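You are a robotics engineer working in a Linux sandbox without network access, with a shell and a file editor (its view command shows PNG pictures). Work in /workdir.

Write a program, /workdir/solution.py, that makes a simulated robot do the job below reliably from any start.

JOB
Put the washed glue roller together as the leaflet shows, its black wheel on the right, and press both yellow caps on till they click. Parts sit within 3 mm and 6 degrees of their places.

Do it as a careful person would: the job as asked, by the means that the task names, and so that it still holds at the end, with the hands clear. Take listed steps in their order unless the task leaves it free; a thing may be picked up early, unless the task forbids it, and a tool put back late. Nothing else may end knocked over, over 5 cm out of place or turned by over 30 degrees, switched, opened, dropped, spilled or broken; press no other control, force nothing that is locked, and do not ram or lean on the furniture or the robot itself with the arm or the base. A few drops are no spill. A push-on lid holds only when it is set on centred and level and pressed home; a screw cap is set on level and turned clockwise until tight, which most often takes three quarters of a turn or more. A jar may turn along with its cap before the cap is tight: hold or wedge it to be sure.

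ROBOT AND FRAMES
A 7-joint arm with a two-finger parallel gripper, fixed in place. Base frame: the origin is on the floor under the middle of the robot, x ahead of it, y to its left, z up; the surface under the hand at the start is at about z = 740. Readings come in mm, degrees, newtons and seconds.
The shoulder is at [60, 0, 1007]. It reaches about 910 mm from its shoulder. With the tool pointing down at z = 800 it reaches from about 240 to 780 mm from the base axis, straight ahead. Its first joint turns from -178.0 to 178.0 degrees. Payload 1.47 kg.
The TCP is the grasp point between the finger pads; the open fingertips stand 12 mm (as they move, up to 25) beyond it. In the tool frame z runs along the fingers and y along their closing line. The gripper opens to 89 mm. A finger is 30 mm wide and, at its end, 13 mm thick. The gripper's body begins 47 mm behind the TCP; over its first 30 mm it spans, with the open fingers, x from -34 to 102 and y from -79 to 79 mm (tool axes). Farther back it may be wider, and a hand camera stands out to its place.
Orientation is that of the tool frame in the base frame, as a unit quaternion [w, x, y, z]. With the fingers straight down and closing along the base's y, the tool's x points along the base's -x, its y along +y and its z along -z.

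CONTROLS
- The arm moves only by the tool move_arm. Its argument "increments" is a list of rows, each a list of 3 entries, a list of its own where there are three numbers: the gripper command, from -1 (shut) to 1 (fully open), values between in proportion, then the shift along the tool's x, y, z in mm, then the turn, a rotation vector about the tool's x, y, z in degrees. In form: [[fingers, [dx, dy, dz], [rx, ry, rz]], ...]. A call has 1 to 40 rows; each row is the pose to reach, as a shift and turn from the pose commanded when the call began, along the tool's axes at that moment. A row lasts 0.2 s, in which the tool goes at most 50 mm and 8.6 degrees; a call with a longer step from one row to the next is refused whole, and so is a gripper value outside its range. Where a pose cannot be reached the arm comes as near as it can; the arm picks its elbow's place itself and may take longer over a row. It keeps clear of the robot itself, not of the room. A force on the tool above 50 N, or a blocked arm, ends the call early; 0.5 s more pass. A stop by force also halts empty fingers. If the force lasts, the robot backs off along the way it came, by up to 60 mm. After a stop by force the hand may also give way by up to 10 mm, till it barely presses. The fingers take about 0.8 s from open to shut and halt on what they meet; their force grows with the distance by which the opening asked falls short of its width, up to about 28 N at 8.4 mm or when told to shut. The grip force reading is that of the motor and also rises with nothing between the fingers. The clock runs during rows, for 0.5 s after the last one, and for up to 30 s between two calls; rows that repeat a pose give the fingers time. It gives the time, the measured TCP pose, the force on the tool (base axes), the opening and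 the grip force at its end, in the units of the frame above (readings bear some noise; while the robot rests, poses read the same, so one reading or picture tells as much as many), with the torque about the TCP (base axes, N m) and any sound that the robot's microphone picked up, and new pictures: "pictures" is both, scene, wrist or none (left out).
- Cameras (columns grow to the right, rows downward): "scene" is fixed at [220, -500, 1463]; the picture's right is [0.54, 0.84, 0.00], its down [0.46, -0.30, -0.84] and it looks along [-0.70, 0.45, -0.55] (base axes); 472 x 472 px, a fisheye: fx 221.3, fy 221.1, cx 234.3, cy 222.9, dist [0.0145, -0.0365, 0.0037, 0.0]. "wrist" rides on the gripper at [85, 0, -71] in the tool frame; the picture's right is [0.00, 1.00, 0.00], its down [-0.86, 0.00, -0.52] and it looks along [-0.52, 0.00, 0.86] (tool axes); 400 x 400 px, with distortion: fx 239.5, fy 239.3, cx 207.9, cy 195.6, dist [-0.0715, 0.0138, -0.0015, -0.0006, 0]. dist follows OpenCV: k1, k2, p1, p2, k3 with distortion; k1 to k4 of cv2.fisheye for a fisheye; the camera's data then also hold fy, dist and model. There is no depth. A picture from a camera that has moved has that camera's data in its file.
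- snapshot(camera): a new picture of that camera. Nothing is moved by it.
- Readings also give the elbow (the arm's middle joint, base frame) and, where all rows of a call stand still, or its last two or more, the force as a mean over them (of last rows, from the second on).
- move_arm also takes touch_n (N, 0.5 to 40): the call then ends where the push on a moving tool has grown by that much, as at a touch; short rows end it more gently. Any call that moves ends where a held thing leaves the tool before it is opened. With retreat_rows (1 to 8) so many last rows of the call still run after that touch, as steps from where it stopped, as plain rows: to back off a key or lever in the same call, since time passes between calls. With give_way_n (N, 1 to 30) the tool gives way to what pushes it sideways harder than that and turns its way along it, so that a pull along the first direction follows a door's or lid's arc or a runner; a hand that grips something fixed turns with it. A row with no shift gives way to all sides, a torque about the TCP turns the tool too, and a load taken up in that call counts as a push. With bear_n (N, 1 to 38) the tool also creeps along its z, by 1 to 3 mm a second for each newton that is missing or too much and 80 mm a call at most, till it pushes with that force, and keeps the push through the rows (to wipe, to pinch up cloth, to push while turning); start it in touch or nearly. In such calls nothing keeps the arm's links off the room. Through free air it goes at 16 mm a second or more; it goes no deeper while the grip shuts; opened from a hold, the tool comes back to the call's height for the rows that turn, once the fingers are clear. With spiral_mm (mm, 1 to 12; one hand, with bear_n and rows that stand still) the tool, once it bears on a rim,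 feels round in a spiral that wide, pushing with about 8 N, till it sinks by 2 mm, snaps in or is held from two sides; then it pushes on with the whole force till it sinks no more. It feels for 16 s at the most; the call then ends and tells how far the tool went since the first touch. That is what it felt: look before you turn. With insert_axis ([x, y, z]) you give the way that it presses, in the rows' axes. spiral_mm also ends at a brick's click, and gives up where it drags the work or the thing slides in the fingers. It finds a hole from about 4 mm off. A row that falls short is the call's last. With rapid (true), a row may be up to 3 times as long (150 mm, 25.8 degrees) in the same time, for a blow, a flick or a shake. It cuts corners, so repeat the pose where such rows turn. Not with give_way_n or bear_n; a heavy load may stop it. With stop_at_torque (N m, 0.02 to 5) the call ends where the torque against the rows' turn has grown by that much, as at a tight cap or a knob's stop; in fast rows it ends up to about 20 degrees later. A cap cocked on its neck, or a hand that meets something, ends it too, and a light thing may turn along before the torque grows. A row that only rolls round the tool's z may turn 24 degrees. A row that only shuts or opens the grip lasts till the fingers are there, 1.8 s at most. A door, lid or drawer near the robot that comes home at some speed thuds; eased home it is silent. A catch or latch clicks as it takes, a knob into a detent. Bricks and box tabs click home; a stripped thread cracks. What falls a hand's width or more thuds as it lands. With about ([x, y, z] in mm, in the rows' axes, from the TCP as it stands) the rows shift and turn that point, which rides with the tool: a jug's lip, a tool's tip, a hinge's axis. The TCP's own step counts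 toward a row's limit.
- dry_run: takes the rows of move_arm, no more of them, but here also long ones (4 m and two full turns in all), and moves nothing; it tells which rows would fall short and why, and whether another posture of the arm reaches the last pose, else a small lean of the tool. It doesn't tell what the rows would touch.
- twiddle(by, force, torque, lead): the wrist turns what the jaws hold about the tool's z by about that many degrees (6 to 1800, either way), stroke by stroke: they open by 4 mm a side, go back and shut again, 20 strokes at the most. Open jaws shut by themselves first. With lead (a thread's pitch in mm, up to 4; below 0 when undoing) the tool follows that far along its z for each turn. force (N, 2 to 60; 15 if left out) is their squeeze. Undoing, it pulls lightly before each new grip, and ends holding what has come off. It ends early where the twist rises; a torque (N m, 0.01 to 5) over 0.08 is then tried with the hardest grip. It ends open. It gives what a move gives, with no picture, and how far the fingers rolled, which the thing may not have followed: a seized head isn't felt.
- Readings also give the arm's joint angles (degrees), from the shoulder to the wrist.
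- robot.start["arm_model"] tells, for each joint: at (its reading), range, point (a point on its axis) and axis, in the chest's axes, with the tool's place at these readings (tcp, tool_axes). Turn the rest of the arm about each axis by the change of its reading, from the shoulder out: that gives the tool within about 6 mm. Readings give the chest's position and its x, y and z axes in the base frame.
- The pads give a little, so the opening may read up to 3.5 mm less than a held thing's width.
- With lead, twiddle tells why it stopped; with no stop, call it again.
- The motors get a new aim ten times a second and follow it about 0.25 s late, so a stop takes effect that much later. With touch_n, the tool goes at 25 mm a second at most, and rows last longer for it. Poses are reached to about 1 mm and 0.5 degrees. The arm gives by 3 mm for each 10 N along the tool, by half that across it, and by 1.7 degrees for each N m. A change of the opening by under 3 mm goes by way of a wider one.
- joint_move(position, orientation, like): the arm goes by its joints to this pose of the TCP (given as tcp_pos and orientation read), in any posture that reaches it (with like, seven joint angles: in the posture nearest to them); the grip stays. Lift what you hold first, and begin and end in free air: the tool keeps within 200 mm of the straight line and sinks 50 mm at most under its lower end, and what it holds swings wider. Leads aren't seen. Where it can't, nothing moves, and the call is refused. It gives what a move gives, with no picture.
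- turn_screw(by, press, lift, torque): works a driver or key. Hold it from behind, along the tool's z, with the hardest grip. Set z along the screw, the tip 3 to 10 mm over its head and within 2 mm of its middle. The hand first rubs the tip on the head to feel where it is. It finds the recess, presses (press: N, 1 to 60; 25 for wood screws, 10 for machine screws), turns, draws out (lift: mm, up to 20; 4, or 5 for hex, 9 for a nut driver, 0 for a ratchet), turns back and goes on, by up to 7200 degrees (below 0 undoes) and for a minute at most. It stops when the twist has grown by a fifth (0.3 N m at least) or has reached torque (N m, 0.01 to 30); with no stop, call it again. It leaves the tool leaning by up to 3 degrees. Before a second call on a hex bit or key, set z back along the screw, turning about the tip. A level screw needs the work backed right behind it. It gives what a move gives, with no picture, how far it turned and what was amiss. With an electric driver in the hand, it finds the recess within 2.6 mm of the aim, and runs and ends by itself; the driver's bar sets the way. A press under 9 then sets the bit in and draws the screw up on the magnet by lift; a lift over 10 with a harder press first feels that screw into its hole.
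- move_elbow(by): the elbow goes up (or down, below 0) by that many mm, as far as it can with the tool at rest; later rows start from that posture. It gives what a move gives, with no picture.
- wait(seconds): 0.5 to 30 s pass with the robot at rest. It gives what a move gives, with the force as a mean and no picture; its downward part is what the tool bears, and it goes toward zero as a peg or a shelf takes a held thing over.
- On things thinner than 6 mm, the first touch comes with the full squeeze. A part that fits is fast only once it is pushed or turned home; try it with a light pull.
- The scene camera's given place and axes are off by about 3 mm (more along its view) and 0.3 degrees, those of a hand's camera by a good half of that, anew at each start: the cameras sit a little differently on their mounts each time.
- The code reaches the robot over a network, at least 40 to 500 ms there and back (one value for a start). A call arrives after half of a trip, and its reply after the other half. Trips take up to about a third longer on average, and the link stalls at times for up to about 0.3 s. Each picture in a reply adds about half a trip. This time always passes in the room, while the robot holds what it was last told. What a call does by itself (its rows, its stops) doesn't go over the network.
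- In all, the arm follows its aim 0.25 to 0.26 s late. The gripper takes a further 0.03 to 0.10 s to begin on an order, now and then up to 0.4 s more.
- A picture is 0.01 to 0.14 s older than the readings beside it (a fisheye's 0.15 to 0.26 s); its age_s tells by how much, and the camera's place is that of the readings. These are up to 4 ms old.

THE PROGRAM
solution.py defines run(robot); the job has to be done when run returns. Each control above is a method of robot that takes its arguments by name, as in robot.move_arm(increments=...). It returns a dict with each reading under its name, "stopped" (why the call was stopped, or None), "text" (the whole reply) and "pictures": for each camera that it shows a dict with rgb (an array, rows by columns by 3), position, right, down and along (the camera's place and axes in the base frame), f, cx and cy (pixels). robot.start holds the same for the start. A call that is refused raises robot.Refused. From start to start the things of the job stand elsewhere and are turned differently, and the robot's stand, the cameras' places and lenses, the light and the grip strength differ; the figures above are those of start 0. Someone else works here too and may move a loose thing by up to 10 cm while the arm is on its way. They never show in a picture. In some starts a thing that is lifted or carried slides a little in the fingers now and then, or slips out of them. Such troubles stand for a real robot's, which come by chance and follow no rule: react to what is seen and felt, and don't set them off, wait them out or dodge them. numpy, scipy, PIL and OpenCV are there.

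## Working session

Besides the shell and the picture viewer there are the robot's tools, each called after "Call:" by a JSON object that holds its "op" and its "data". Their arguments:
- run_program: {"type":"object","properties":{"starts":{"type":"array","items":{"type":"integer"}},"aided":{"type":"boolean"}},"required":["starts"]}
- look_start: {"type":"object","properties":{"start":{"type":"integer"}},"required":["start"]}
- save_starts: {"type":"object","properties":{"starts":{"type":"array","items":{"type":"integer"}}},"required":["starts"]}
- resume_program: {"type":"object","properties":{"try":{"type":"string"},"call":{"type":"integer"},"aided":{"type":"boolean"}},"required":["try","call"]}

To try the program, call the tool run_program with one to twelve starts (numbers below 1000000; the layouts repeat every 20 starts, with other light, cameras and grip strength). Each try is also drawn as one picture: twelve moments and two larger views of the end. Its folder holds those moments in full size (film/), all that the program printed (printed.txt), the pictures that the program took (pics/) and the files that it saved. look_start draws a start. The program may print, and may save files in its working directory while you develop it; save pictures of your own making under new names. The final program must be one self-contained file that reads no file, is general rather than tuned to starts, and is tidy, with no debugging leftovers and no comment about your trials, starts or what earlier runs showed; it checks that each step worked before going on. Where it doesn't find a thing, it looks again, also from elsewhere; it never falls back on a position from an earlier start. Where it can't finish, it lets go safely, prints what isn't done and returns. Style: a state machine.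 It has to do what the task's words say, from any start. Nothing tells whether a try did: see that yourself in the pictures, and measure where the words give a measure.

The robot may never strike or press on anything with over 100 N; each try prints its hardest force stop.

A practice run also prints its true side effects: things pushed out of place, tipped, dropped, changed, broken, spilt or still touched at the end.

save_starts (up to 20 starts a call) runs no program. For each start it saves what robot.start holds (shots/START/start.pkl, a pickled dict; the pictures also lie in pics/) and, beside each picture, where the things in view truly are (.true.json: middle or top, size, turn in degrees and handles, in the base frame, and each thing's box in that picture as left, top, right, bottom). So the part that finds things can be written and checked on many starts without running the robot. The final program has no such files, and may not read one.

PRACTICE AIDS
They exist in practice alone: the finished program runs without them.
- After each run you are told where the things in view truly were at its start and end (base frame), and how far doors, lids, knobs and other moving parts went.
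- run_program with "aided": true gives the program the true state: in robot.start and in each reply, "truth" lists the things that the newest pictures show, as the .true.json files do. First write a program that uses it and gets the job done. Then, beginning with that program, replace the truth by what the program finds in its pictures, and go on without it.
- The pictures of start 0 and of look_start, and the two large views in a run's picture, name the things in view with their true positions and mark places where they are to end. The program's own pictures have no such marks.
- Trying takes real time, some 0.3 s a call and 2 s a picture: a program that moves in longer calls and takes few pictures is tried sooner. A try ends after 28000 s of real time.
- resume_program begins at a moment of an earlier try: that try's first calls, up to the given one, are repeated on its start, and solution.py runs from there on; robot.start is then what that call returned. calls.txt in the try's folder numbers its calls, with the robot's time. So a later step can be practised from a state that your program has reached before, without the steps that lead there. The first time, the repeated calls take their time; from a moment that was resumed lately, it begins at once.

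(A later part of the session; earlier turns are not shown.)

View /workdir/out/a.png

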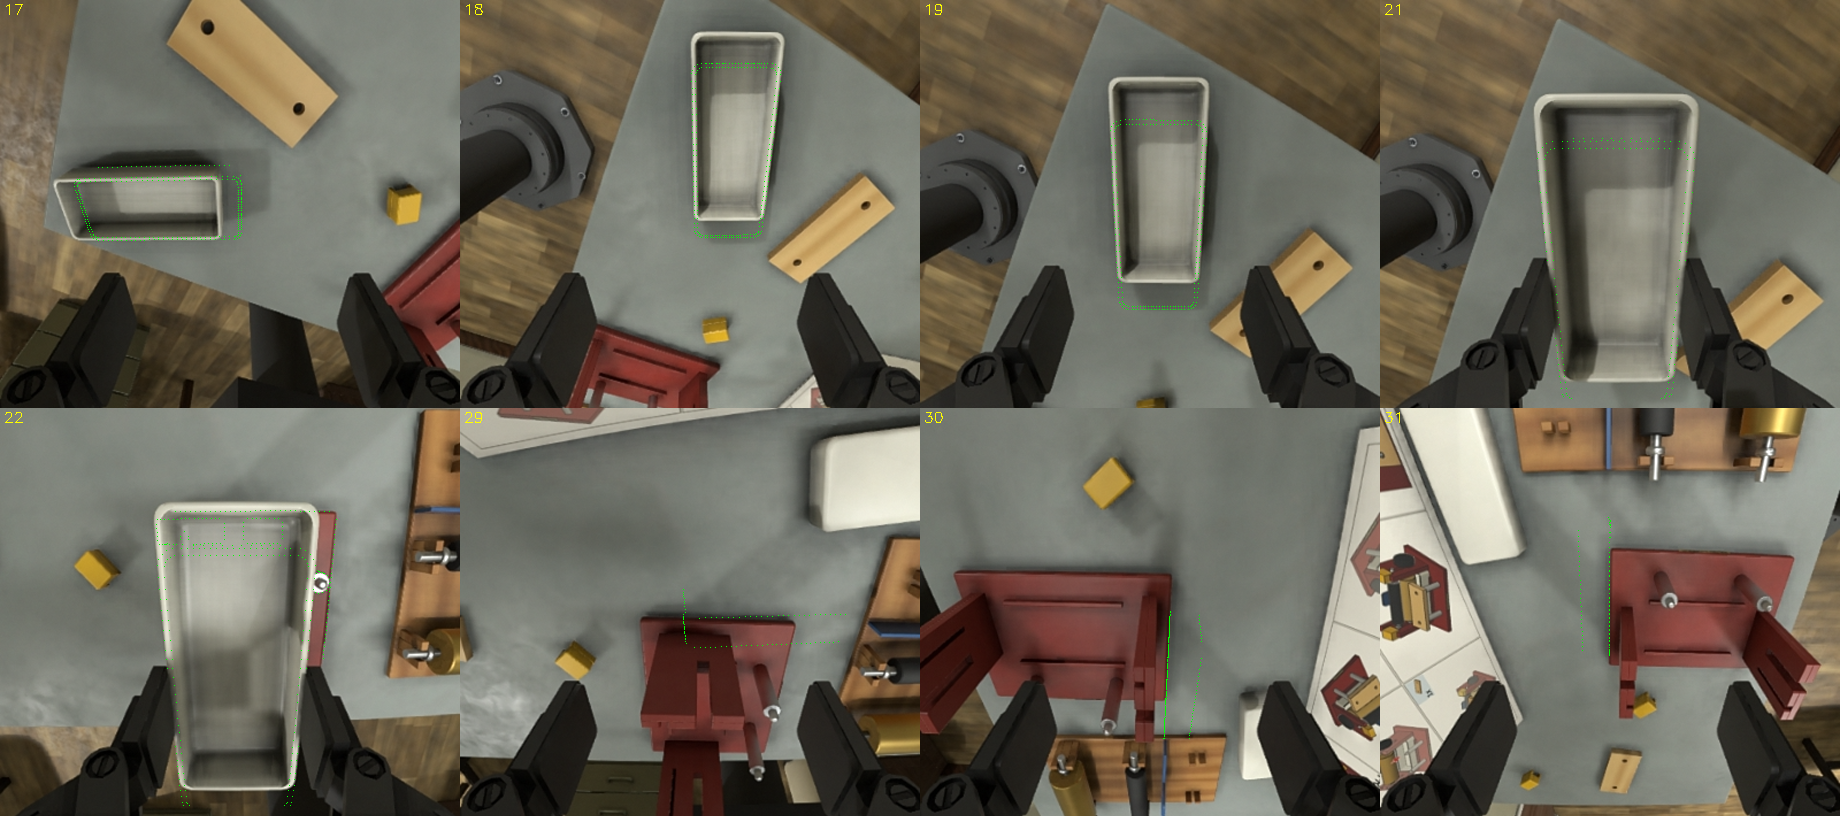

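```bash
cd /workdir; wc -l src/*.py; cat src/10_geometry.py src/20_shapes.py
```

```text
   96 src/10_geometry.py
  363 src/20_shapes.py
  249 src/30_vision.py
  162 src/40_search.py
  203 src/45_plan.py
  103 src/50_arm.py
  459 src/60_job.py
 1635 total
"""Assemble the glue roller: trough, wiper, brass roller, rubber roller, two caps, shelf.

Every part is found by fitting its known outline to wrist-camera pictures, gripped where the
hand is clear of all that is known, aimed by sight against the frame and seated by feel.
Lengths are in mm, angles in degrees, forces in N; poses are 4 x 4 matrices in the base frame.
"""
import collections
import functools
import itertools
import re

import cv2
import numpy as np
from scipy.linalg import block_diag
from scipy.spatial.transform import Rotation

TABLE = 740.0
SHOULDER = np.array([60.0, 0.0, 1007.0])
X, Y, Z = np.eye(3)


# ---------------------------------------------------------------- poses

def pose(position=(0, 0, 0), axes=None):
    result = np.eye(4)
    result[:3, 3] = position
    if axes is not None:
        result[:3, :3] = axes
    return result


def shift(x=0.0, y=0.0, z=0.0):
    return pose((x, y, z))


def turn(x=0.0, y=0.0, z=0.0):
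    return pose(axes=Rotation.from_rotvec([x, y, z], degrees=True).as_matrix())


def twist(six):
    """The pose of a shift (first three) and a rotation vector (last three)."""
    return shift(*six[:3]) @ turn(*six[3:])


def untwist(p):
    return np.r_[p[:3, 3], Rotation.from_matrix(p[:3, :3]).as_rotvec(degrees=True)]


def inverse(p):
    return pose(-p[:3, :3].T @ p[:3, 3], p[:3, :3].T)


def apply(p, points):
    return np.asarray(points, float) @ p[:3, :3].T + p[:3, 3]


def blend(a, b, share):
    return a @ twist(share * untwist(inverse(a) @ b))


def norm(v):
    return np.linalg.norm(v, axis=-1)


def unit(v):
    return v / np.maximum(norm(v), 1e-9)[..., None]


def wrap(angle):
    return (angle + 180.0) % 360.0 - 180.0


def heading(v):
    return float(np.degrees(np.arctan2(v[1], v[0])))


def direction(angle):
    return np.array([np.cos(np.radians(angle)), np.sin(np.radians(angle)), 0.0])


def azimuth(position):
    return heading(np.asarray(position) - SHOULDER)


def hand(position, yaw, lean=(0, 0, 0)):
    """The tool pointing down with its x at the heading yaw, then leant by a rotation vector."""
    return shift(*position) @ turn(*lean) @ turn(z=yaw) @ turn(x=180)


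def yaw_and_lean(tool):
    along = tool[:3, 2]
    axis = np.cross(-Z, along)
    lean = unit(axis) * np.degrees(np.arctan2(norm(axis), -along[2]))
    return heading((turn(*-lean) @ tool)[:3, 0]), lean


# ---------------------------------------------------------------- shapes

# A way to grip a shape: the fingers close along one of its axes, on faces that are so wide apart,
# at one of the anchors. Their tips sink below the anchor; the faces rise above it.
Grip = collections.namedtuple("Grip", "axis width anchors sinks rise cost")


class Shape:
    """A solid of boxes and of rods along its axes, with the edges that a camera can see."""

    def __init__(self, colour=None, rests=(), twins=()):
        self.colour = colour
        self.rests = rests                      # how it may lie on the table, the usual way first
        self.steady_rests = rests               # how it may be left there
        self.twins = [np.eye(4), *twins]        # turns that leave it looking the same
        self.grips = []
        self.rolls = False
        self.low, self.high = np.zeros((0, 3)), np.zeros((0, 3))
        self.rods, self.round_sides, self.coloured_rods = [], [], []
        self.points, self.tangents = np.zeros((0, 3)), np.zeros((0, 3))
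        self.patches = np.zeros((0, 3))         # points of its surface that have its colour
        self.black_patches = np.zeros((0, 3))

    def shell(self):
        return self.skin(7.0)

    def bounds(self):
        return self.skin(6.0).min(0), self.skin(6.0).max(0)

    def radius(self):
        return float(norm(self.skin(30.0)).max())

    def box(self, a, b):
        self.low = np.vstack([self.low, np.minimum(a, b)])
        self.high = np.vstack([self.high, np.maximum(a, b)])

    def rod(self, centre, axis, a, b, radius, outlined=True, coloured=False):
        self.rods.append((np.array(centre, float), axis, min(a, b), max(a, b), radius))
        if coloured:
            self.coloured_rods.append(self.rods[-1])
        if outlined:
            self.round_sides.append(self.rods[-1])

    def edge(self, a, b, spacing=3.0, trim=1.2):
        a, b = np.array(a, float), np.array(b, float)
        length = norm(b - a)
        trim = min(trim, 0.4 * length)
        count = max(1, round((length - 2 * trim) / spacing))
        steps = trim + (length - 2 * trim) * (np.arange(count) + 0.5) / count
        self.points = np.vstack([self.points, a + steps[:, None] * unit(b - a)])
        self.tangents = np.vstack([self.tangents, np.tile(unit(b - a), (count, 1))])

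    def loop(self, corners, z, **style):
        for a, b in zip(corners, corners[1:] + corners[:1]):
            self.edge((*a, z), (*b, z), **style)

    def rectangle(self, a, b, z, **style):
        self.loop([(-a, -b), (a, -b), (a, b), (-a, b)], z, **style)

    def ring(self, centre, axis, radius, count, arc=(0, 360)):
        angles = np.radians(np.linspace(*arc, count, endpoint=False))[:, None]
        u, v = np.eye(3)[(axis + 1) % 3], np.eye(3)[(axis + 2) % 3]
        self.points = np.vstack([self.points, centre + radius * (np.cos(angles) * u + np.sin(angles) * v)])
        self.tangents = np.vstack([self.tangents, np.cos(angles) * v - np.sin(angles) * u])

    def paint(self, xs, ys, zs):
        self.patches = np.vstack([self.patches, list(itertools.product(xs, ys, zs))])

    def outline(self, eye):
        """Points and tangents of all edges, with the rods' sides as seen from the eye."""
        points, tangents = [self.points], [self.tangents]
        for centre, axis, a, b, radius in self.round_sides:
            along = np.eye(3)[axis]
            toward = (eye - centre) * (1 - along)
            share = min(radius / norm(toward), 0.99)
            steps = np.arange(a + 1, b - 0.7, min(3.0, (b - a) / 8))[:, None] * along
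            for side in (1, -1):
                out = share * unit(toward) + side * np.sqrt(1 - share ** 2) * np.cross(along, unit(toward))
                points.append(centre + radius * out + steps)
                tangents.append(np.tile(along, (len(steps), 1)))
        return np.vstack(points), np.vstack(tangents)

    def hides(self, eye, points, grow=-0.3, coloured=False):
        """Which points lie behind the solid (or its coloured part), grown by so much, as seen from the eye."""
        rays = points - eye
        rays = np.where(np.abs(rays) < 1e-9, 1e-9, rays)
        a = (self.low - grow - eye)[:, None] / rays
        b = (self.high + grow - eye)[:, None] / rays
        enter, leave = np.minimum(a, b).max(2), np.maximum(a, b).min(2)
        hidden = ((enter < leave) & (enter < 1) & (leave > 0)).any(0)
        for centre, axis, low, high, radius in self.coloured_rods if coloured else self.rods:
            across = [i for i in range(3) if i != axis]
            start, flat = (eye - centre)[across], rays[:, across]
            square, half = (flat ** 2).sum(1), flat @ start
            reach = half ** 2 - square * (start @ start - (radius + grow) ** 2)
            root = np.sqrt(np.maximum(reach, 0))
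            a, b = (low - grow - eye[axis]) / rays[:, axis], (high + grow - eye[axis]) / rays[:, axis]
            enter = np.maximum((-half - root) / square, np.minimum(a, b))
            leave = np.minimum((-half + root) / square, np.maximum(a, b))
            hidden |= (reach > 0) & (enter < leave) & (enter < 1) & (leave > 0)
        return hidden

    def clearance(self, points, limit):
        """How near the nearest of the points comes to the solid (below 0 inside), up to a limit."""
        def outside(excess):
            return (norm(np.maximum(excess, 0)) + np.minimum(excess.max(-1), 0)).min()

        points = points[((points > self.bounds[0] - limit) & (points < self.bounds[1] + limit)).all(1)]
        if not len(points):
            return limit
        near = ((points.max(0) > self.low - limit) & (points.min(0) < self.high + limit)).all(1)
        gaps = [outside(np.maximum(low - points, points - high)) for low, high in zip(self.low[near], self.high[near])]
        for centre, axis, low, high, radius in self.rods:
            radial = norm((points - centre) * (1 - np.eye(3)[axis])) - radius
            gaps.append(outside(np.c_[radial, np.maximum(low - points[:, axis], points[:, axis] - high)]))
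        return min(gaps + [limit])

    def skin(self, spacing):
        """Points all over the surface."""
        def steps(a, b):
            return np.linspace(a, b, int(np.ceil((b - a) / spacing)) + 1)

        points = []
        for low, high in zip(self.low, self.high):
            grid = np.stack(np.meshgrid(*map(steps, low, high)), -1).reshape(-1, 3)
            points.append(grid[((grid == low) | (grid == high)).any(1)])
        for centre, axis, low, high, radius in self.rods:
            angles = steps(0, 2 * np.pi * radius)[1:, None] / radius
            e = np.roll(np.eye(3), -axis, axis=0)
            circle = centre + radius * (np.cos(angles) * e[1] + np.sin(angles) * e[2])
            points += [circle + h * e[0] for h in steps(low, high)]
        return np.vstack(points)


def frame_shape():
    """Origin on the table between the axle slots; x to the right, the posts toward -y."""
    s = Shape("red", [shift()])
    s.box((-89.7, -81.8, 0), (89.7, 54.4, 10.3))
    s.box((-86, -78, 0), (86, 50.5, 12))
    for z in (10.3, 4.0):
        s.loop([(-89.7, -81.8), (89.7, -81.8), (89.7, 54.4), (-89.7, 54.4)], z, trim=4, spacing=4)
    s.paint((-84, -55, -20, 20, 55, 84), (-75, -42, -15, 15, 46), (12,))
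    for side in (1, -1):
        inner, middle, outer = 66.1 * side, 72.0 * side, 78.0 * side
        s.box((inner, -23.9, 0), (outer, -4.6, 105.9))
        s.box((inner, -23.9, 0), (outer, 22.6, 52))
        s.box((inner, -23.9, 0), (outer, 37.9, 48))
        s.box((inner, 4.6, 0), (outer, 22.6, 105.9))
        s.box((inner, 26.4, 0), (outer, 37.9, 105.9))
        s.box((middle, 4.6, 0), (outer, 37.9, 105.9))
        s.box((-50, 29.3 * side, 0), (50, 32.7 * side, 18))
        s.loop([(inner, -23.9), (outer, -23.9), (outer, -4.6), (inner, -4.6)], 105.9, spacing=2)
        s.loop([(inner, 4.6), (outer, 4.6), (outer, 37.9), (inner, 37.9), (inner, 26.4),
                (middle, 26.4), (middle, 22.6), (inner, 22.6)], 105.9, spacing=2)
        for x in (inner, outer):
            for y, z in ((-23.9, 12), (37.9, 12), (-4.6, 52), (4.6, 52)):
                s.edge((x, y, z), (x, y, 105.9), spacing=4)
        for y in (22.6, 26.4):
            s.edge((inner, y, 48), (inner, y, 105.9), spacing=4)
        s.edge((inner, -23.9, 12), (inner, 37.9, 12), spacing=4)
        s.paint((inner, outer), (-14, 13, 32), (40, 70, 98))
        s.rod((40 * side, -56, 0), 2, 12, 65.6, 6.8, coloured=True)
        s.rod((40 * side, -56, 0), 2, 65.6, 75.0, 3.5, outlined=False)
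        s.ring((40 * side, -56, 65.6), 2, 6.8, 16)
    return s


def trough_shape():
    s = Shape("grey", [shift(z=14), shift(z=13.5) @ turn(x=180), shift(z=27.7) @ turn(x=90)], [turn(z=180)])
    s.box((-63.6, -27.7, -14), (63.6, 27.7, -11))
    for side in (1, -1):
        s.box((-63.6, 25.3 * side, -14), (63.6, 27.7 * side, 13.5))
        s.box((61.2 * side, -27.7, -14), (63.6 * side, 27.7, 13.5))
    s.grips = [Grip(1, 56, [(0, 0, 0), (-18, 0, 0), (18, 0, 0)], (4, 0), 13, 0),
               Grip(2, 28, [(0, 14, 0), (0, -14, 0)], (4,), 13, 2)]
    for x, y, radius in ((63.6, 27.7, 6.9), (61.2, 25.3, 4.5)):
        for side in (1, -1):
            s.edge((-56.7, y * side, 13.5), (56.7, y * side, 13.5), spacing=4)
            s.edge((x * side, -20.8, 13.5), (x * side, 20.8, 13.5), spacing=2)
        for angle, corner in zip(range(0, 360, 90), ((1, 1), (-1, 1), (-1, -1), (1, -1))):
            s.ring((56.7 * corner[0], 20.8 * corner[1], 13.5), 2, radius, 5, (angle + 9, angle + 99))
    s.rectangle(63.6, 27.7, -12, trim=7, spacing=4)
    s.paint((-50, -25, 0, 25, 50), (-26.5, 26.5), (13.5,))
    s.paint((-50, -25, 0, 25, 50), (-14, 0, 14), (-14, -11))
    s.paint((-50, -25, 0, 25, 50), (-27.7, 27.7), (0,))
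    return s


def wiper_shape():
    leaning = [shift(z=9) @ turn(x=angle) @ shift(z=25) for angle in (0, 25, 48, 68, 90)]
    s = Shape("blue", leaning + [shift(z=26), shift(z=1.5) @ turn(x=90)], [turn(z=180)])
    s.steady_rests = s.rests[-2:-1]
    s.box((-71.2, -1.5, -26), (71.2, 1.5, -3.6))
    s.box((-15.9, -1.5, -26), (15.9, 1.5, 26))
    s.grips = [Grip(0, 32, [(0, 0, 10)], (10, 7, 4), 13, 0), Grip(1, 3, [(0, 0, 13)], (10, 13, 6), 13, 5),
               Grip(0, 32, [(0, 0, 8)], (1.2,), 1.5, 6)]
    for y in (1.5, -1.5):
        s.edge((-71.2, y, -26), (71.2, y, -26))
        s.edge((-13, y, 26), (13, y, 26), spacing=2)
        for side in (1, -1):
            s.edge((71.2 * side, y, -26), (71.2 * side, y, -3.6), spacing=1.5)
            s.edge((71.2 * side, y, -3.6), (15.9 * side, y, -3.6))
            s.edge((15.9 * side, y, -3.6), (15.9 * side, y, 23), spacing=2)
    for side, z in itertools.product((1, -1), (-26, -3.6)):
        s.edge((71.2 * side, -1.5, z), (71.2 * side, 1.5, z), spacing=0.4, trim=0.9)
    s.paint((-64, -54, -30, -20, -8, 8, 20, 30, 54, 64), (-1.5, 1.5), (-18, -10))
    s.paint((-9, 0, 9), (-1.5, 1.5), (2, 11, 19))
    return s


def roller_shape(colour, radius, in_rack, wheel):
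    """Origin in the middle of the barrel, x along the axle toward the wheel, if it has one."""
    s = Shape(colour, [shift(z=z) for z in (in_rack, radius + 0.3, radius + 9)], [] if wheel else [turn(z=180)])
    s.rolls, s.steady_rests = True, s.rests[1:2]
    s.grips = [Grip(1, 2 * radius, [(x, 0, 0) for x in (10 * wheel, 24, -20, 36, -35)], (8, 6), 1, 0)]
    centre = (0, 0, 0)
    s.rod(centre, 0, -53.2, 53.2, radius, coloured=True)
    s.rod(centre, 0, -81.6, 86 if wheel else 81.6, 3.95, outlined=False)
    for side in (1, -1):
        s.rod(centre, 0, 53.2 * side, 60 * side, 3.95)
        s.rod(centre, 0, 64.5 * side, 81.6 * side, 3.95)
        s.rod(centre, 0, 60 * side, 63.8 * side, 6.2, outlined=False)
        s.ring((53.1 * side, 0, 0), 0, radius - 0.25, 40)
        s.ring((53.3 * side, 0, 0), 0, 4.0, 12)
        s.ring((60 * side, 0, 0), 0, 6.0, 12)
        if side < 0 or not wheel:
            s.ring((81.5 * side, 0, 0), 0, 3.8, 10)
    if wheel:
        s.rod(centre, 0, 86.1, 99.6, 20.7)
        s.ring((86.1, 0, 0), 0, 20.5, 32)
        s.ring((99.6, 0, 0), 0, 20.5, 32)
        s.black_patches = np.array([(93, *20.7 * direction(angle)[:2]) for angle in range(0, 360, 15)])
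    for angle in range(0, 360, 30):
        y, z, _ = radius * direction(angle)
        s.paint((-45, -27, -9, 9, 27, 45), (y,), (z,))
    return s


def cap_shape():
    """The channel runs along y and opens toward -z."""
    s = Shape("yellow", [shift(z=9.8), shift(z=9.4) @ turn(x=180), shift(z=9.6) @ turn(y=90),
                         shift(z=13.7) @ turn(x=90)], [turn(z=180)])
    s.box((-9.6, -13.7, -2), (9.6, 13.7, 9.4))
    s.grips = [Grip(axis, width, [(0, 0, 0)], (4, 7, 1), 10, cost) for axis, width, cost in ((0, 20, 0), (1, 28, 3), (2, 20, 5))]
    s.rectangle(9.6, 13.7, 9.4, spacing=1.5, trim=2)
    for side in (1, -1):
        s.box((6.5 * side, -13.7, -9.8), (9.6 * side, 13.7, 0))
        for x in (6.5, 9.6):
            s.edge((x * side, -13.7, -9.8), (x * side, 13.7, -9.8), spacing=1.5)
        s.edge((-6.5, 13.7 * side, -2), (6.5, 13.7 * side, -2), spacing=1.5)
        for y in (13.7, -13.7):
            s.edge((9.6 * side, y, -9.8), (9.6 * side, y, 9.4), spacing=1.5)
            s.edge((6.5 * side, y, -9.8), (6.5 * side, y, -2), spacing=1.5)
            s.edge((6.5 * side, y, -9.8), (9.6 * side, y, -9.8), spacing=1.5)
    s.paint((-6, 0, 6), (-10, 0, 10), (9.4,))
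    s.paint((-4, 4), (-10, 0, 10), (-2,))
    s.paint((-9.6, 9.6), (-10, 0, 10), (-6, 0, 6))
    s.paint((-6, 0, 6), (-13.7, 13.7), (1, 6))
    return s


def shelf_shape():
    s = Shape("beech", [shift(z=4.8), shift(z=23.9) @ turn(x=90)], [turn(z=180), turn(x=180), turn(y=180)])
    s.box((-56, -23.9, -4.7), (56, 23.9, 4.7))
    s.grips = [Grip(1, 48, [(0, 0, 0), (-12, 0, 0), (12, 0, 0)], (2.8,), 4.7, 0), Grip(2, 10, [(0, 10, 0), (0, -10, 0)], (4,), 13, 2)]
    for z in (4.7, -4.7):
        s.rectangle(56, 23.9, z, spacing=2.5, trim=2)
        for x in (40, -40):
            s.ring((x, 0, z), 2, 4.1, 16)
    s.paint((-51, -28, -10, 10, 28, 51), (-18, 0, 18), (-4.7, 4.7))
    return s


def rack_shape():
    """Origin on the table under the rubber roller's forks; the wiper's pegs lie toward +y."""
    s = Shape("oak", [shift()])
    s.box((-74, -120, 0), (74, 108, 8))
    for z in (8, 1):
        s.loop([(-74, -120), (74, -120), (74, 108), (-74, 108)], z, spacing=5, trim=3)
    s.paint((-60, -20, 20, 60), (-112, -45, -28, 28, 50, 98), (8,))
    for side, flank in itertools.product((1, -1), (1, -1)):
        for y, axle in ((0, 34), (-80, 38)):
            s.box((65 * side, y, 0), (70.5 * side, y + 12.2 * flank, axle - 4))
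            s.box((65 * side, y + 5 * flank, 0), (70.5 * side, y + 12.2 * flank, axle + 7))
            s.loop([(65 * side, y + 5 * flank), (70.5 * side, y + 5 * flank),
                    (70.5 * side, y + 12.2 * flank), (65 * side, y + 12.2 * flank)], axle + 7)
        s.box((42.5 * side, 74 + 2.3 * flank, 0), (47.5 * side, 74 + 10 * flank, 22))
        s.loop([(42.5 * side, 74 + 2.3 * flank), (47.5 * side, 74 + 2.3 * flank),
                (47.5 * side, 74 + 10 * flank), (42.5 * side, 74 + 10 * flank)], 22)
    return s


def leaflet_shape():
    """A tent of card. Origin at the foot of the printed face, z up that face, y into the tent."""
    s = Shape("white", [turn(x=-30)])
    for depth, height in ((3, 299), (40, 295), (80, 252), (120, 204), (168, 155)):
        s.box((-210, 0, 0.5 * (depth - 40) * (depth > 40)), (210, depth, height))
    corners = [(-210, 0, 1), (210, 0, 1), (210, 0, 298), (-210, 0, 298)]
    for a, b in zip(corners, corners[1:] + corners[:1]):
        s.edge(a, b, spacing=10)
    s.paint((-190, -85, -55, 55, 85, 190), (0,), (25, 70, 110, 170, 220, 285))
    return s


def reach_of_tips(opening):
    """How far the fingertips stand beyond the TCP."""
    return float(np.interp(opening, (0, 25, 44, 58, 71, 89), (25, 25, 23.7, 21, 17.8, 12.2)))


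@functools.cache
def gripper_shape(opening, as_seen=False):
    """The hand in the tool frame: all that may collide, or only what hides things from its camera."""
    s = Shape()
    gap, tip = opening / 2, reach_of_tips(opening)
    for side in (1, -1):
        s.box((-15, gap * side, tip - 45), (15, (gap + (9 if as_seen else 13)) * side, tip))
        s.box((-15, gap * side, tip - 45), (15, (gap + 13) * side, tip - 16))
        s.box((-18, gap * side, tip - 54), (18, (gap + 23) * side, tip - 39))
        s.box((-18, gap * side, -77), (18, max(gap + 35, 50) * side, tip - 52))
    if not as_seen:
        s.box((-37, -58, -77), (105, 58, -44))
        s.box((-43, -58, -130), (111, 58, -77))
        s.box((-55, -55, -300), (55, 55, -130))
    return s


FRAME, RACK, LEAFLET = frame_shape(), rack_shape(), leaflet_shape()
TROUGH, WIPER, CAP, SHELF = trough_shape(), wiper_shape(), cap_shape(), shelf_shape()
BRASS, RUBBER = roller_shape("brass", 19.9, 38, wheel=True), roller_shape("black", 11.9, 34, wheel=False)


class Thing:
    """A shape at a pose. Its slack tells how far a fit may shift and turn it, along its slack axes."""
    ON_TABLE = (30, 30, 0.3, 0.08, 0.08, 20)
    FREE = (30, 30, 30, 20, 20, 20)

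    def __init__(self, shape, at, slack=ON_TABLE, slack_axes=np.eye(3)):
        self.shape, self.pose = shape, at
        self.slack, self.slack_axes = slack, slack_axes
        self.support = 0.0      # share of its visible edges that the last fit found
        self.clarity = 0.0      # the same, faint edges counting for less
        self.seen = 0           # how many edge points were in view
        self.credit = 0.0       # how sure it is to be there

    @property
    def position(self):
        return self.pose[:3, 3]

    def move(self, six):
        """Shift it and turn it about its origin, in the base frame's axes."""
        self.pose = pose(self.position + six[:3], (turn(*six[3:]) @ self.pose)[:3, :3])

    def hides(self, eye, points, grow):
        rays = unit(points - eye)
        near = norm(np.cross(self.position - eye, rays)) < self.shape.radius + 2
        hidden = np.zeros(len(points), bool)
        if near.any():
            back = inverse(self.pose)
            hidden[near] = self.shape.hides(apply(back, eye), apply(back, points[near]), grow)
        return hidden
```

```bash
cd /workdir; cat src/30_vision.py src/40_search.py
```

```text
# ---------------------------------------------------------------- seeing

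CAMERA_IN_TOOL = shift(85.3, 0, -70.8) @ turn(y=-31.2) @ turn(z=90)
COLOURS = {     # hue and its spread, range of saturation, range of brightness
    "red": ((2, 13), (0.24, 2), (0.12, 9)),
    "yellow": ((46, 11), (0.5, 2), (0.35, 9)),
    "brass": ((46, 12), (0.45, 2), (0.12, 9)),
    "beech": ((34, 9), (0.22, 0.62), (0.6, 9)),
    "oak": ((26, 9), (0.27, 0.7), (0.5, 9)),
    "blue": ((222, 35), (0.15, 2), (0.12, 9)),
    "black": ((0, 200), (-1, 0.33), (-1, 0.68)),
    "grey": ((0, 200), (-1, 0.2), (0.5, 9)),
    "white": ((0, 200), (-1, 0.22), (1.28, 9)),
    "table": ((0, 200), (-1, 0.11), (0.5, 9)),
}

# Edge points in the base frame and as pixels, their normals in the picture, and on which side of
# them (1 or -1) the thing's colour lies where they are on its outline against the background.
Edges = collections.namedtuple("Edges", "points pixels normals sides")


class View:
    """A wrist picture with the pose of the camera that took it."""

    def __init__(self, picture, tcp_position, opening, mount, load=None):
        self.data = picture
        self.smooth = cv2.GaussianBlur(picture["rgb"].astype(np.float32), (0, 0), 0.6)
        axes = Rotation.from_matrix(np.c_[picture["right"], picture["down"], picture["along"]]).as_matrix()
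        self.tool = pose(picture["position"], axes) @ inverse(CAMERA_IN_TOOL)
        self.tool[:3, 3] = (self.tool[:3, 3] + tcp_position) / 2
        self.mount = mount      # shared estimate of how the camera really sits on the hand
        self.jitter = np.zeros(6)
        self.riders = [Thing(gripper_shape(round(opening), as_seen=True), np.eye(4))] + [load] * bool(load)
        self.maps = {}

    @property
    def camera(self):
        return self.tool @ twist(self.jitter) @ CAMERA_IN_TOOL @ twist(self.mount)

    def project(self, points):
        local = apply(inverse(self.camera), points)
        return np.stack(self.lens(local[..., 0], local[..., 1], local[..., 2]), -1)

    def lens(self, right, down, along):
        k1, k2, p1, p2, k3 = map(float, self.data["dist"])
        along = np.maximum(along, 1.0)
        x, y = np.clip(right / along, -1.5, 1.5), np.clip(down / along, -1.5, 1.5)
        r = x * x + y * y
        gain = 1 + r * (k1 + r * (k2 + r * k3)) + 2 * (p1 * y + p2 * x)
        return (self.data["f"] * (x * gain + p2 * r) + self.data["cx"],
                self.data["fy"] * (y * gain + p1 * r) + self.data["cy"])

    def rays(self, pixels):
        d = self.data
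        matrix = np.array([[d["f"], 0, d["cx"]], [0, d["fy"], d["cy"]], [0, 0, 1.0]])
        flat = cv2.undistortPoints(np.reshape(pixels, (-1, 1, 2)).astype(float), matrix, np.array(d["dist"], float))
        return np.c_[flat[:, 0], np.ones(len(flat))] @ self.camera[:3, :3].T

    def spots(self, points, moves=np.eye(4)[None]):
        """For each move and each point, the index of its pixel in a flattened image."""
        height, width = self.smooth.shape[:2]
        local = (inverse(self.camera) @ moves)[:, :3].transpose(1, 0, 2).astype(np.float32)
        columns, rows = self.lens(*(local @ np.c_[points, np.ones(len(points))].T.astype(np.float32)))
        return (np.clip(rows + 0.5, 0, height - 1).astype(np.int32) * width
                + np.clip(columns + 0.5, 0, width - 1).astype(np.int32))

    def open_field(self):
        """1 where the picture shows the room, 0 on its border and on the hand."""
        height, width = self.smooth.shape[:2]
        pixels = np.stack(np.meshgrid(np.arange(2, width, 4), np.arange(2, height, 4)), -1).reshape(-1, 2)
        field = self.shows(self.camera[:3, 3] + 400 * self.rays(pixels), pixels).reshape(height // 4, width // 4)
        return cv2.resize(field.astype(np.float32), (width, height), interpolation=cv2.INTER_NEAREST)

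    def hsv(self):
        """Hue, saturation and brightness, with the grey of the table as the measure."""
        rgb = self.smooth.reshape(-1, 3)
        top = rgb.max(1)
        grey = rgb[(np.ptp(rgb, axis=1) < 0.17 * top) & (top > 65) & (top < 250)]
        grey = np.vstack([grey, np.full((300, 3), 130.0)])
        warmth = grey[:, 0] / grey[:, 2]
        grey = grey[warmth <= np.percentile(warmth, 45)]
        tint = np.median(grey / grey.mean(1, keepdims=True), 0) * np.percentile(grey.mean(1), 45)
        return cv2.cvtColor((self.smooth / tint).astype(np.float32), cv2.COLOR_RGB2HSV)

    def likeness(self, colour):
        """How well each pixel has that colour, from 0 to 1."""
        def within(value, low, high, soft):
            return np.clip(np.minimum(value - low, high - value) / soft + 0.5, 0, 1)

        if colour not in self.maps:
            (hue, spread), saturation, brightness = COLOURS[colour]
            h, s, v = np.moveaxis(self.hsv, 2, 0)
            self.maps[colour] = (within(wrap(h - hue), -spread, spread, 4) * within(s, *saturation, 0.08)
                                 * within(v, *brightness, 0.15) * self.open_field).astype(np.float32)
        return self.maps[colour]

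    def edginess(self, reach):
        """For eight directions, how clear a colour step lies within so many pixels."""
        if reach not in self.maps:
            dx, dy = (cv2.Sobel(self.smooth, cv2.CV_32F, *order, scale=1 / 8) for order in ((1, 0), (0, 1)))
            slopes = [norm(dx * n[0] + dy * n[1]) for n in map(direction, np.arange(8) * 22.5)]
            layers = []
            for k, slope in enumerate(slopes):
                step = np.maximum(slope - 1.5 * slopes[k - 4] - 1, 0).astype(np.float32)
                step = step / (step + 5) * cv2.erode(self.open_field, np.ones((5, 5)))
                discs = [cv2.getStructuringElement(cv2.MORPH_ELLIPSE, (2 * r + 1,) * 2) for r in (reach, reach // 2)]
                layers.append(sum(cv2.dilate(step, disc) for disc in discs) / 2)
            self.maps[reach] = np.array(layers)
        return self.maps[reach]

    def shows(self, points, pixels, others=()):
        """Which points lie in the picture, clear of the hand and of the other things."""
        height, width = self.smooth.shape[:2]
        clear = ((pixels > 4) & (pixels < (width - 5, 0.865 * height))).all(1)
        eye = self.camera[:3, 3]
        for rider in self.riders:
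            clear &= ~Thing(rider.shape, self.tool @ twist(self.jitter) @ rider.pose).hides(eye, points, 1.2)
        for other in others:
            clear &= ~other.hides(eye, points, 0.4)
        return clear

    def edges_of(self, thing, others=()):
        """The points of the thing's edges that are in sight."""
        camera, back = self.camera, inverse(thing.pose)
        eye = apply(back, camera[:3, 3])
        local, tangents = thing.shape.outline(eye)
        keep = ~thing.shape.hides(eye, local)
        points, ahead = apply(thing.pose, local[keep]), apply(thing.pose, (local + 0.2 * tangents)[keep])
        pixels = self.project(points)
        along = self.project(ahead) - pixels
        keep = self.shows(points, pixels, others) & (norm(along) > 10 / norm(points - camera[:3, 3]))
        points, pixels, normals = points[keep], pixels[keep], unit(along[keep])[:, ::-1] * (1, -1)
        ends = (apply(back, points + aside * normals @ camera[:3, :2].T) for aside in (1.2, -1.2))
        plus, minus = (thing.shape.hides(eye, eye + 4 * (end - eye), 0, coloured=True) for end in ends)
        return Edges(points, pixels, normals, 1.0 * plus - minus)

    def gradients(self, edges):
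        """How many pixels each edge point goes along its normal for a mm along x, y and z."""
        return np.stack([((self.project(edges.points + 0.01 * e) - edges.pixels) * edges.normals).sum(1) / 0.01
                         for e in (X, Y, Z)], 1)

    def steps_across(self, edges, colour, span):
        """Offsets along the edges' normals, the colour step at each, and how well its sides suit the edge."""
        offsets = np.arange(-span - 2, span + 2.01, 0.5)

        def profile(image, aside):
            spots = edges.pixels + aside * edges.normals[:, ::-1] * (-1, 1)
            spots = spots[:, None] + offsets[:, None] * edges.normals[:, None]
            return cv2.remap(image, spots.astype(np.float32), None, cv2.INTER_CUBIC, borderMode=cv2.BORDER_REPLICATE)

        rgb = sum(profile(self.smooth, aside) for aside in (-1, 0, 1)) / 3
        tint = np.clip(profile(self.likeness(colour), 0), 0, 1)
        plus, minus, sides = tint[:, 8:], tint[:, :-8], edges.sides[:, None]
        inside, outside = np.where(sides > 0, plus, minus), np.where(sides > 0, minus, plus)
        suiting = np.where(sides == 0, 0.7, (0.3 + 0.7 * inside) * (1 - 0.3 * outside))
        return offsets[4:-4], norm(rgb[:, 5:-3] - rgb[:, 3:-5]), suiting

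    def nearest_edges(self, edges, colour, span):
        """Along each normal, the offset to the likeliest colour step, its strength and how well it suits."""
        offsets, slope, suiting = self.steps_across(edges, colour, span + 0.5)
        inner, offsets, suiting = slope[:, 1:-1], offsets[1:-1], suiting[:, 1:-1]
        peaks = (inner >= slope[:, :-2]) & (inner > slope[:, 2:])
        merit = peaks * np.minimum(inner, 20 + 0.3 * inner) * suiting * np.exp(-(offsets / span) ** 2)
        best, rows = merit.argmax(1), np.arange(len(merit))
        a, b, c = (slope[rows, best + k] for k in range(3))
        found = merit.max(1) > 0
        return offsets[best] + found * 0.25 * (a - c) / np.minimum(a - 2 * b + c, -1e-6), found * b, suiting[rows, best]


def levers(gradients, arms):
    return np.c_[gradients, np.radians(np.cross(arms, gradients))]


SCATTER = np.random.default_rng(0).uniform(-1, 1, (4000, 6)).astype(np.float32)


def align(thing, views, others, span):
    """Of many poses within the thing's slack and so many pixels, take the one whose edges fit best."""
    axes = block_diag(thing.slack_axes, thing.slack_axes)
    rows, merits = [np.zeros((0, 6))], []
    for view in views:
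        edges = view.edges_of(thing, others)
        if len(edges.points) > 2:
            _, slope, suiting = view.steps_across(edges, thing.shape.colour, span + 3)
            peaks = slope * (slope >= cv2.dilate(slope, np.ones((1, 3))))
            merits.append(suiting * peaks ** 2 / (peaks ** 2 + 60))
            rows.append(levers(view.gradients(edges), edges.points - thing.position) @ axes)
    if not merits:
        return
    rows, merits = np.vstack(rows), np.vstack(merits)
    limits = np.minimum(2 * np.array(thing.slack), span / np.maximum(np.percentile(np.abs(rows), 97, axis=0), 1e-6))
    rows, width = (2 * rows * limits).astype(np.float32), merits.shape[1]
    best = np.zeros((1, 6), np.float32)
    for spread, blur in ((1, 3), (0.35, 2), (0.15, 1.5), (0.06, 1.5)):
        field = np.max([np.roll(merits, k, 1) * np.exp(-0.5 * (k / blur) ** 2) for k in range(-6, 7)], 0)
        field[:, :3] = field[:, -3:] = 0
        tries = np.vstack([best, best[np.arange(len(SCATTER)) % len(best)] + spread * SCATTER])
        columns = np.clip(tries @ rows.T + width / 2, 0, width - 1).astype(np.int32)
        scores = field.take(columns + width * np.arange(len(rows), dtype=np.int32)).mean(1)
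        scores *= 1 - 0.01 * ((tries * limits / thing.slack) ** 2).sum(1)
        best = tries[np.argsort(-scores)[:int(1 + 60 * spread)]]
    thing.move(axes @ (best[0] * limits))


def fit(things, views, others=(), spans=(2.5, 2, 1.5, 1.5), calibrate=False, first=None):
    """Move the things until their edges lie on those of the pictures, within their slack from the first poses.

    With several views each one's pose may give by its reading noise; with calibrate, the
    camera's mount is estimated too.
    """
    first = first or [thing.pose for thing in things]
    jitter = (0.45, 0.45, 0.45, 0.07, 0.07, 0.07) if len(views) > 1 else (1e-3,) * 6
    mount = (2, 2, 2, 0.25, 0.25, 0.25) if calibrate else (1e-3,) * 6
    stiffness = 1 / np.concatenate([t.slack for t in things] + [jitter] * len(views) + [mount]).astype(float) ** 2
    axes = block_diag(*[t.slack_axes for t in things for _ in range(2)], np.eye(6 * len(views) + 6))
    prior = axes * stiffness @ axes.T
    for span in spans:
        moved = [np.r_[t.position - p[:3, 3], untwist(t.pose @ inverse(p))[3:]] for t, p in zip(things, first)]
        state = np.concatenate(moved + [v.jitter * (len(views) > 1) for v in views] + [views[0].mount * calibrate])
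        normal, pull = prior.copy(), -prior @ state
        for i, thing in enumerate(things):
            found = clear = thing.seen = 0
            for j, view in enumerate(views):
                edges = view.edges_of(thing, [t for t in (*things, *others) if t is not thing])
                if len(edges.points) < 3:
                    continue
                offsets, strength, suiting = view.nearest_edges(edges, thing.shape.colour, span)
                weights = suiting * np.clip((strength - 2.5) / 10, 0, 1) / (1 + (offsets / (0.35 * span)) ** 2) ** 2
                found += np.sum(np.clip((strength - 2) / 4, 0, 1) * (np.abs(offsets) < 0.9))
                clear += np.sum(suiting * strength / (strength + 10) * np.exp(-offsets ** 2))
                thing.seen += len(offsets)
                gradients = view.gradients(edges)
                rows = np.zeros((len(offsets), len(prior)))
                rows[:, 6 * i:6 * i + 6] = levers(gradients, edges.points - thing.position)
                for column, seat in ((6 * (len(things) + j), view.tool), (len(prior) - 6, view.camera)):
                    rows[:, column:column + 6] = -levers(gradients @ seat[:3, :3], apply(inverse(seat), edges.points))
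                normal += rows.T @ (rows * weights[:, None])
                pull += rows.T @ (weights * offsets)
            thing.support, thing.clarity = found / max(thing.seen, 1), clear / max(thing.seen, 1)
        steps = np.linalg.solve(normal, pull).reshape(-1, 6)
        for thing, step in zip(things, steps):
            thing.move(step)
        if len(views) > 1:
            for view, step in zip(views, steps[len(things):]):
                view.jitter = view.jitter + step
        if calibrate:
            views[0].mount += steps[-1]


# ---------------------------------------------------------------- searching

def thinned(points, count):
    return np.linspace(0, len(points) - 1, min(count, len(points))).astype(int)


def tolerance(shape):
    """How coarsely a shape may be searched for."""
    return 12.0 if shape is LEAFLET else 3.0


def colour_marks(thing, view, others, edges):
    """Visible points with the colour they should have: on the thing, on its mark, and round it."""
    camera, shape, gap = view.camera, thing.shape, 2 * tolerance(thing.shape)
    eye = camera[:3, 3]
    marks = []
    for colour, local in ((shape.colour, shape.patches), ("black", shape.black_patches)):
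        points = apply(thing.pose, local)
        points = points[~thing.hides(eye, points, -0.3) & view.shows(points, view.project(points), others)]
        marks.append((points[thinned(points, 30)], view.likeness(colour)))
    points, _, normals, _ = edges
    keep = thinned(points, 40)
    aside = gap * normals[keep] @ camera[:3, :2].T
    halo = np.vstack([points[keep] + aside, points[keep] - aside])
    if shape.colour == "grey":
        around = np.maximum(view.likeness("grey"), view.likeness("red"))
    else:
        around = view.open_field - view.likeness(shape.colour)
    return marks + [(halo[~thing.hides(eye, eye + 3 * (halo - eye), 0.6 * gap)], around)]


def agreement(thing, views, others, moves=np.eye(4)[None]):
    """How well edges and colours agree with the thing after each of the moves (in the base frame)."""
    sums, counts = np.zeros((2, 4, len(moves)))
    for view in views:
        edges = points, _, normals, _ = view.edges_of(thing, others)
        if len(points) < 8:
            continue
        keep = thinned(points, 70)
        layers = np.round(np.degrees(np.arctan2(normals[keep, 1], normals[keep, 0])) / 22.5).astype(int) % 8
        reach = tolerance(thing.shape) * view.data["f"] / norm(thing.position - view.camera[:3, 3])
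        outline = points[keep], view.edginess(int(np.clip(round(reach), 1, 7)))
        for k, (marks, image) in enumerate([outline] + colour_marks(thing, view, others, edges)):
            spots = view.spots(marks, moves)
            counts[k] += view.open_field.take(spots).sum(1)
            sums[k] += image.take(spots + (0 if k else layers * view.open_field.size)).sum(1)
    edge, inner = sums[0] / (counts[0] + 12), sums[1] / (counts[1] + 1)
    if thing.shape.rolls:       # a barrel shines, and shows its colour less purely
        inner = np.minimum(1.45 * inner, 1)
    black, halo = (sums[2:] + 1) / (counts[2:] + 1)
    return edge, (0.05 + 0.95 * inner) * (0.4 + 0.6 * black) * (0.2 + 0.8 * halo)


def credit(thing, views, others):
    """How sure it is that a fitted thing is there, from 0 to 1."""
    return thing.support * thing.seen / (thing.seen + 8) * agreement(thing, views, others)[1][0]


def refit(thing, views, others, slack=None, span=10):
    """A copy of the thing, fitted to the views from up to so many pixels off, with its credit."""
    copy = Thing(thing.shape, thing.pose, slack or thing.slack, thing.slack_axes)
    align(copy, views, others, span)
    fit([copy], views, others, first=[thing.pose])
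    copy.credit = credit(copy, views, others)
    return copy


def overlaps(thing, others):
    """Whether a thing would stand deep inside one of the others."""
    points = apply(thing.pose, thing.shape.shell)
    return any(other.shape.clearance(apply(inverse(other.pose), points), 1.0) < -5 for other in others)


def best_views(position, views, others, count):
    """The views that show most of what lies round a place, the sharpest first."""
    ring = position + np.array([radius * direction(a) for a in range(0, 360, 45) for radius in (20, 60)])
    merits = [view.shows(ring, view.project(ring), others).mean() / norm(position - view.camera[:3, 3]) for view in views]
    return [views[i] for i in np.argsort(merits)[::-1][:count] if merits[i] > 0.3 * max(merits)]


CELL = 6.0
GRID = np.stack(np.meshgrid(np.arange(-300, 1100, CELL), np.arange(-700, 1100, CELL), [TABLE]), -1)[:, :, 0]


def from_above(views, images, height, others):
    """The mean of the views' images, laid out on the grid at that height over the table."""
    points = GRID.reshape(-1, 3) + height * Z
    total, shown = np.zeros(len(points)), np.zeros(len(points))
    for view, image in zip(views, images):
        spots = view.spots(points)[0]
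        field = view.open_field.take(spots) > 0
        for other in others:
            field[field] = ~other.hides(view.camera[:3, 3], points[field], 1.0)
        total += image.take(spots) * field
        shown += field
    return (total / np.maximum(shown, 1)).reshape(GRID.shape[:2]).astype(np.float32)


def table_top(views):
    """Which cells of the grid lie on the table: the hull of the largest grey stretch."""
    grey = from_above(views, [view.likeness("table") for view in views], 0, ()) > 0.7
    grey = cv2.morphologyEx(grey.astype(np.uint8), cv2.MORPH_OPEN, np.ones((7, 7)))
    contours, _ = cv2.findContours(grey, cv2.RETR_EXTERNAL, cv2.CHAIN_APPROX_SIMPLE)
    if contours:
        cv2.fillConvexPoly(grey, cv2.convexHull(max(contours, key=cv2.contourArea)), 2)
    return grey == 2


def likely_places(shape, views, others, region, count):
    """Places within a region of the grid where the shape's colour gathers, the likeliest first."""
    images = [view.likeness(shape.colour) for view in views]
    if shape.colour == "grey":
        images = [cv2.erode(image, np.ones((5, 5))) * view.edginess(1).max(0) for image, view in zip(images, views)]
    height = apply(shape.rests[0], shape.patches)[:, 2].mean()
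    share = region * from_above(views, [cv2.dilate(image, np.ones((3, 3))) for image in images], height, others)
    size = min(shape.radius, 150) / CELL
    share = cv2.GaussianBlur(share, (0, 0), 0.4 * size) - 0.7 * cv2.GaussianBlur(share, (0, 0), 1.2 * size)
    places = []
    while len(places) < count and share.max() > 0.005:
        place = GRID[np.unravel_index(share.argmax(), share.shape)] + height * Z
        places.append(place)
        share[norm(GRID + height * Z - place) < max(0.45 * shape.radius, 20)] = 0
    return places


def search_at(shape, place, rest, views, others):
    """The best fitting pose of a shape that lies in one way near a place, as a thing with its credit."""
    views = best_views(place, views, others, 3)
    step = 1.3 * tolerance(shape)
    offsets = step * np.arange(-2 - shape.radius // (4 * step), 3 + shape.radius // (4 * step))
    moves = np.array([shift(x, y) for x in offsets for y in offsets])
    middle = apply(rest, shape.patches).mean(0) * (1, 1, 0)
    symmetric = any((rest @ twin @ inverse(rest))[2, 2] > 0.99 for twin in shape.twins[1:])
    yaws = np.arange(0, 180 if symmetric else 360, min(15.0, np.degrees(2.6 * tolerance(shape) / shape.radius)))
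    if shape is LEAFLET:
        yaws = azimuth(place) - 90 + yaws[yaws < 130] - 65
    guesses = []
    for yaw in yaws:
        at = shift(*place[:2], TABLE) @ turn(z=yaw) @ shift(*-middle) @ rest
        scores = np.multiply(*agreement(Thing(shape, at), views[:2], others, moves))
        guesses.append((scores.max(), moves[scores.argmax()] @ at))
    peaks = [g for k, g in enumerate(guesses) if g[0] >= max(guesses[k - 1][0], guesses[(k + 1) % len(guesses)][0])]
    things = [refit(Thing(shape, at), views, others, span=4 + tolerance(shape))
              for _, at in sorted(peaks, key=lambda g: -g[0])[:2]]
    for thing in things:
        thing.credit *= (not overlaps(thing, others)) * (1.0 if rest is shape.rests[0] else 0.85)
    return max(things, key=lambda thing: thing.credit)


def search(shape, views, others, region, rests=None, enough=0.6):
    """The most credible thing of that shape within a region of the grid, or None."""
    best = None
    for place in likely_places(shape, views, others, region, 6):
        for rest in rests or shape.rests:
            thing = search_at(shape, place, rest, views, others)
            if best is None or thing.credit > best.credit:
                best = thing
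        if best.credit > enough:
            break
    return best
```

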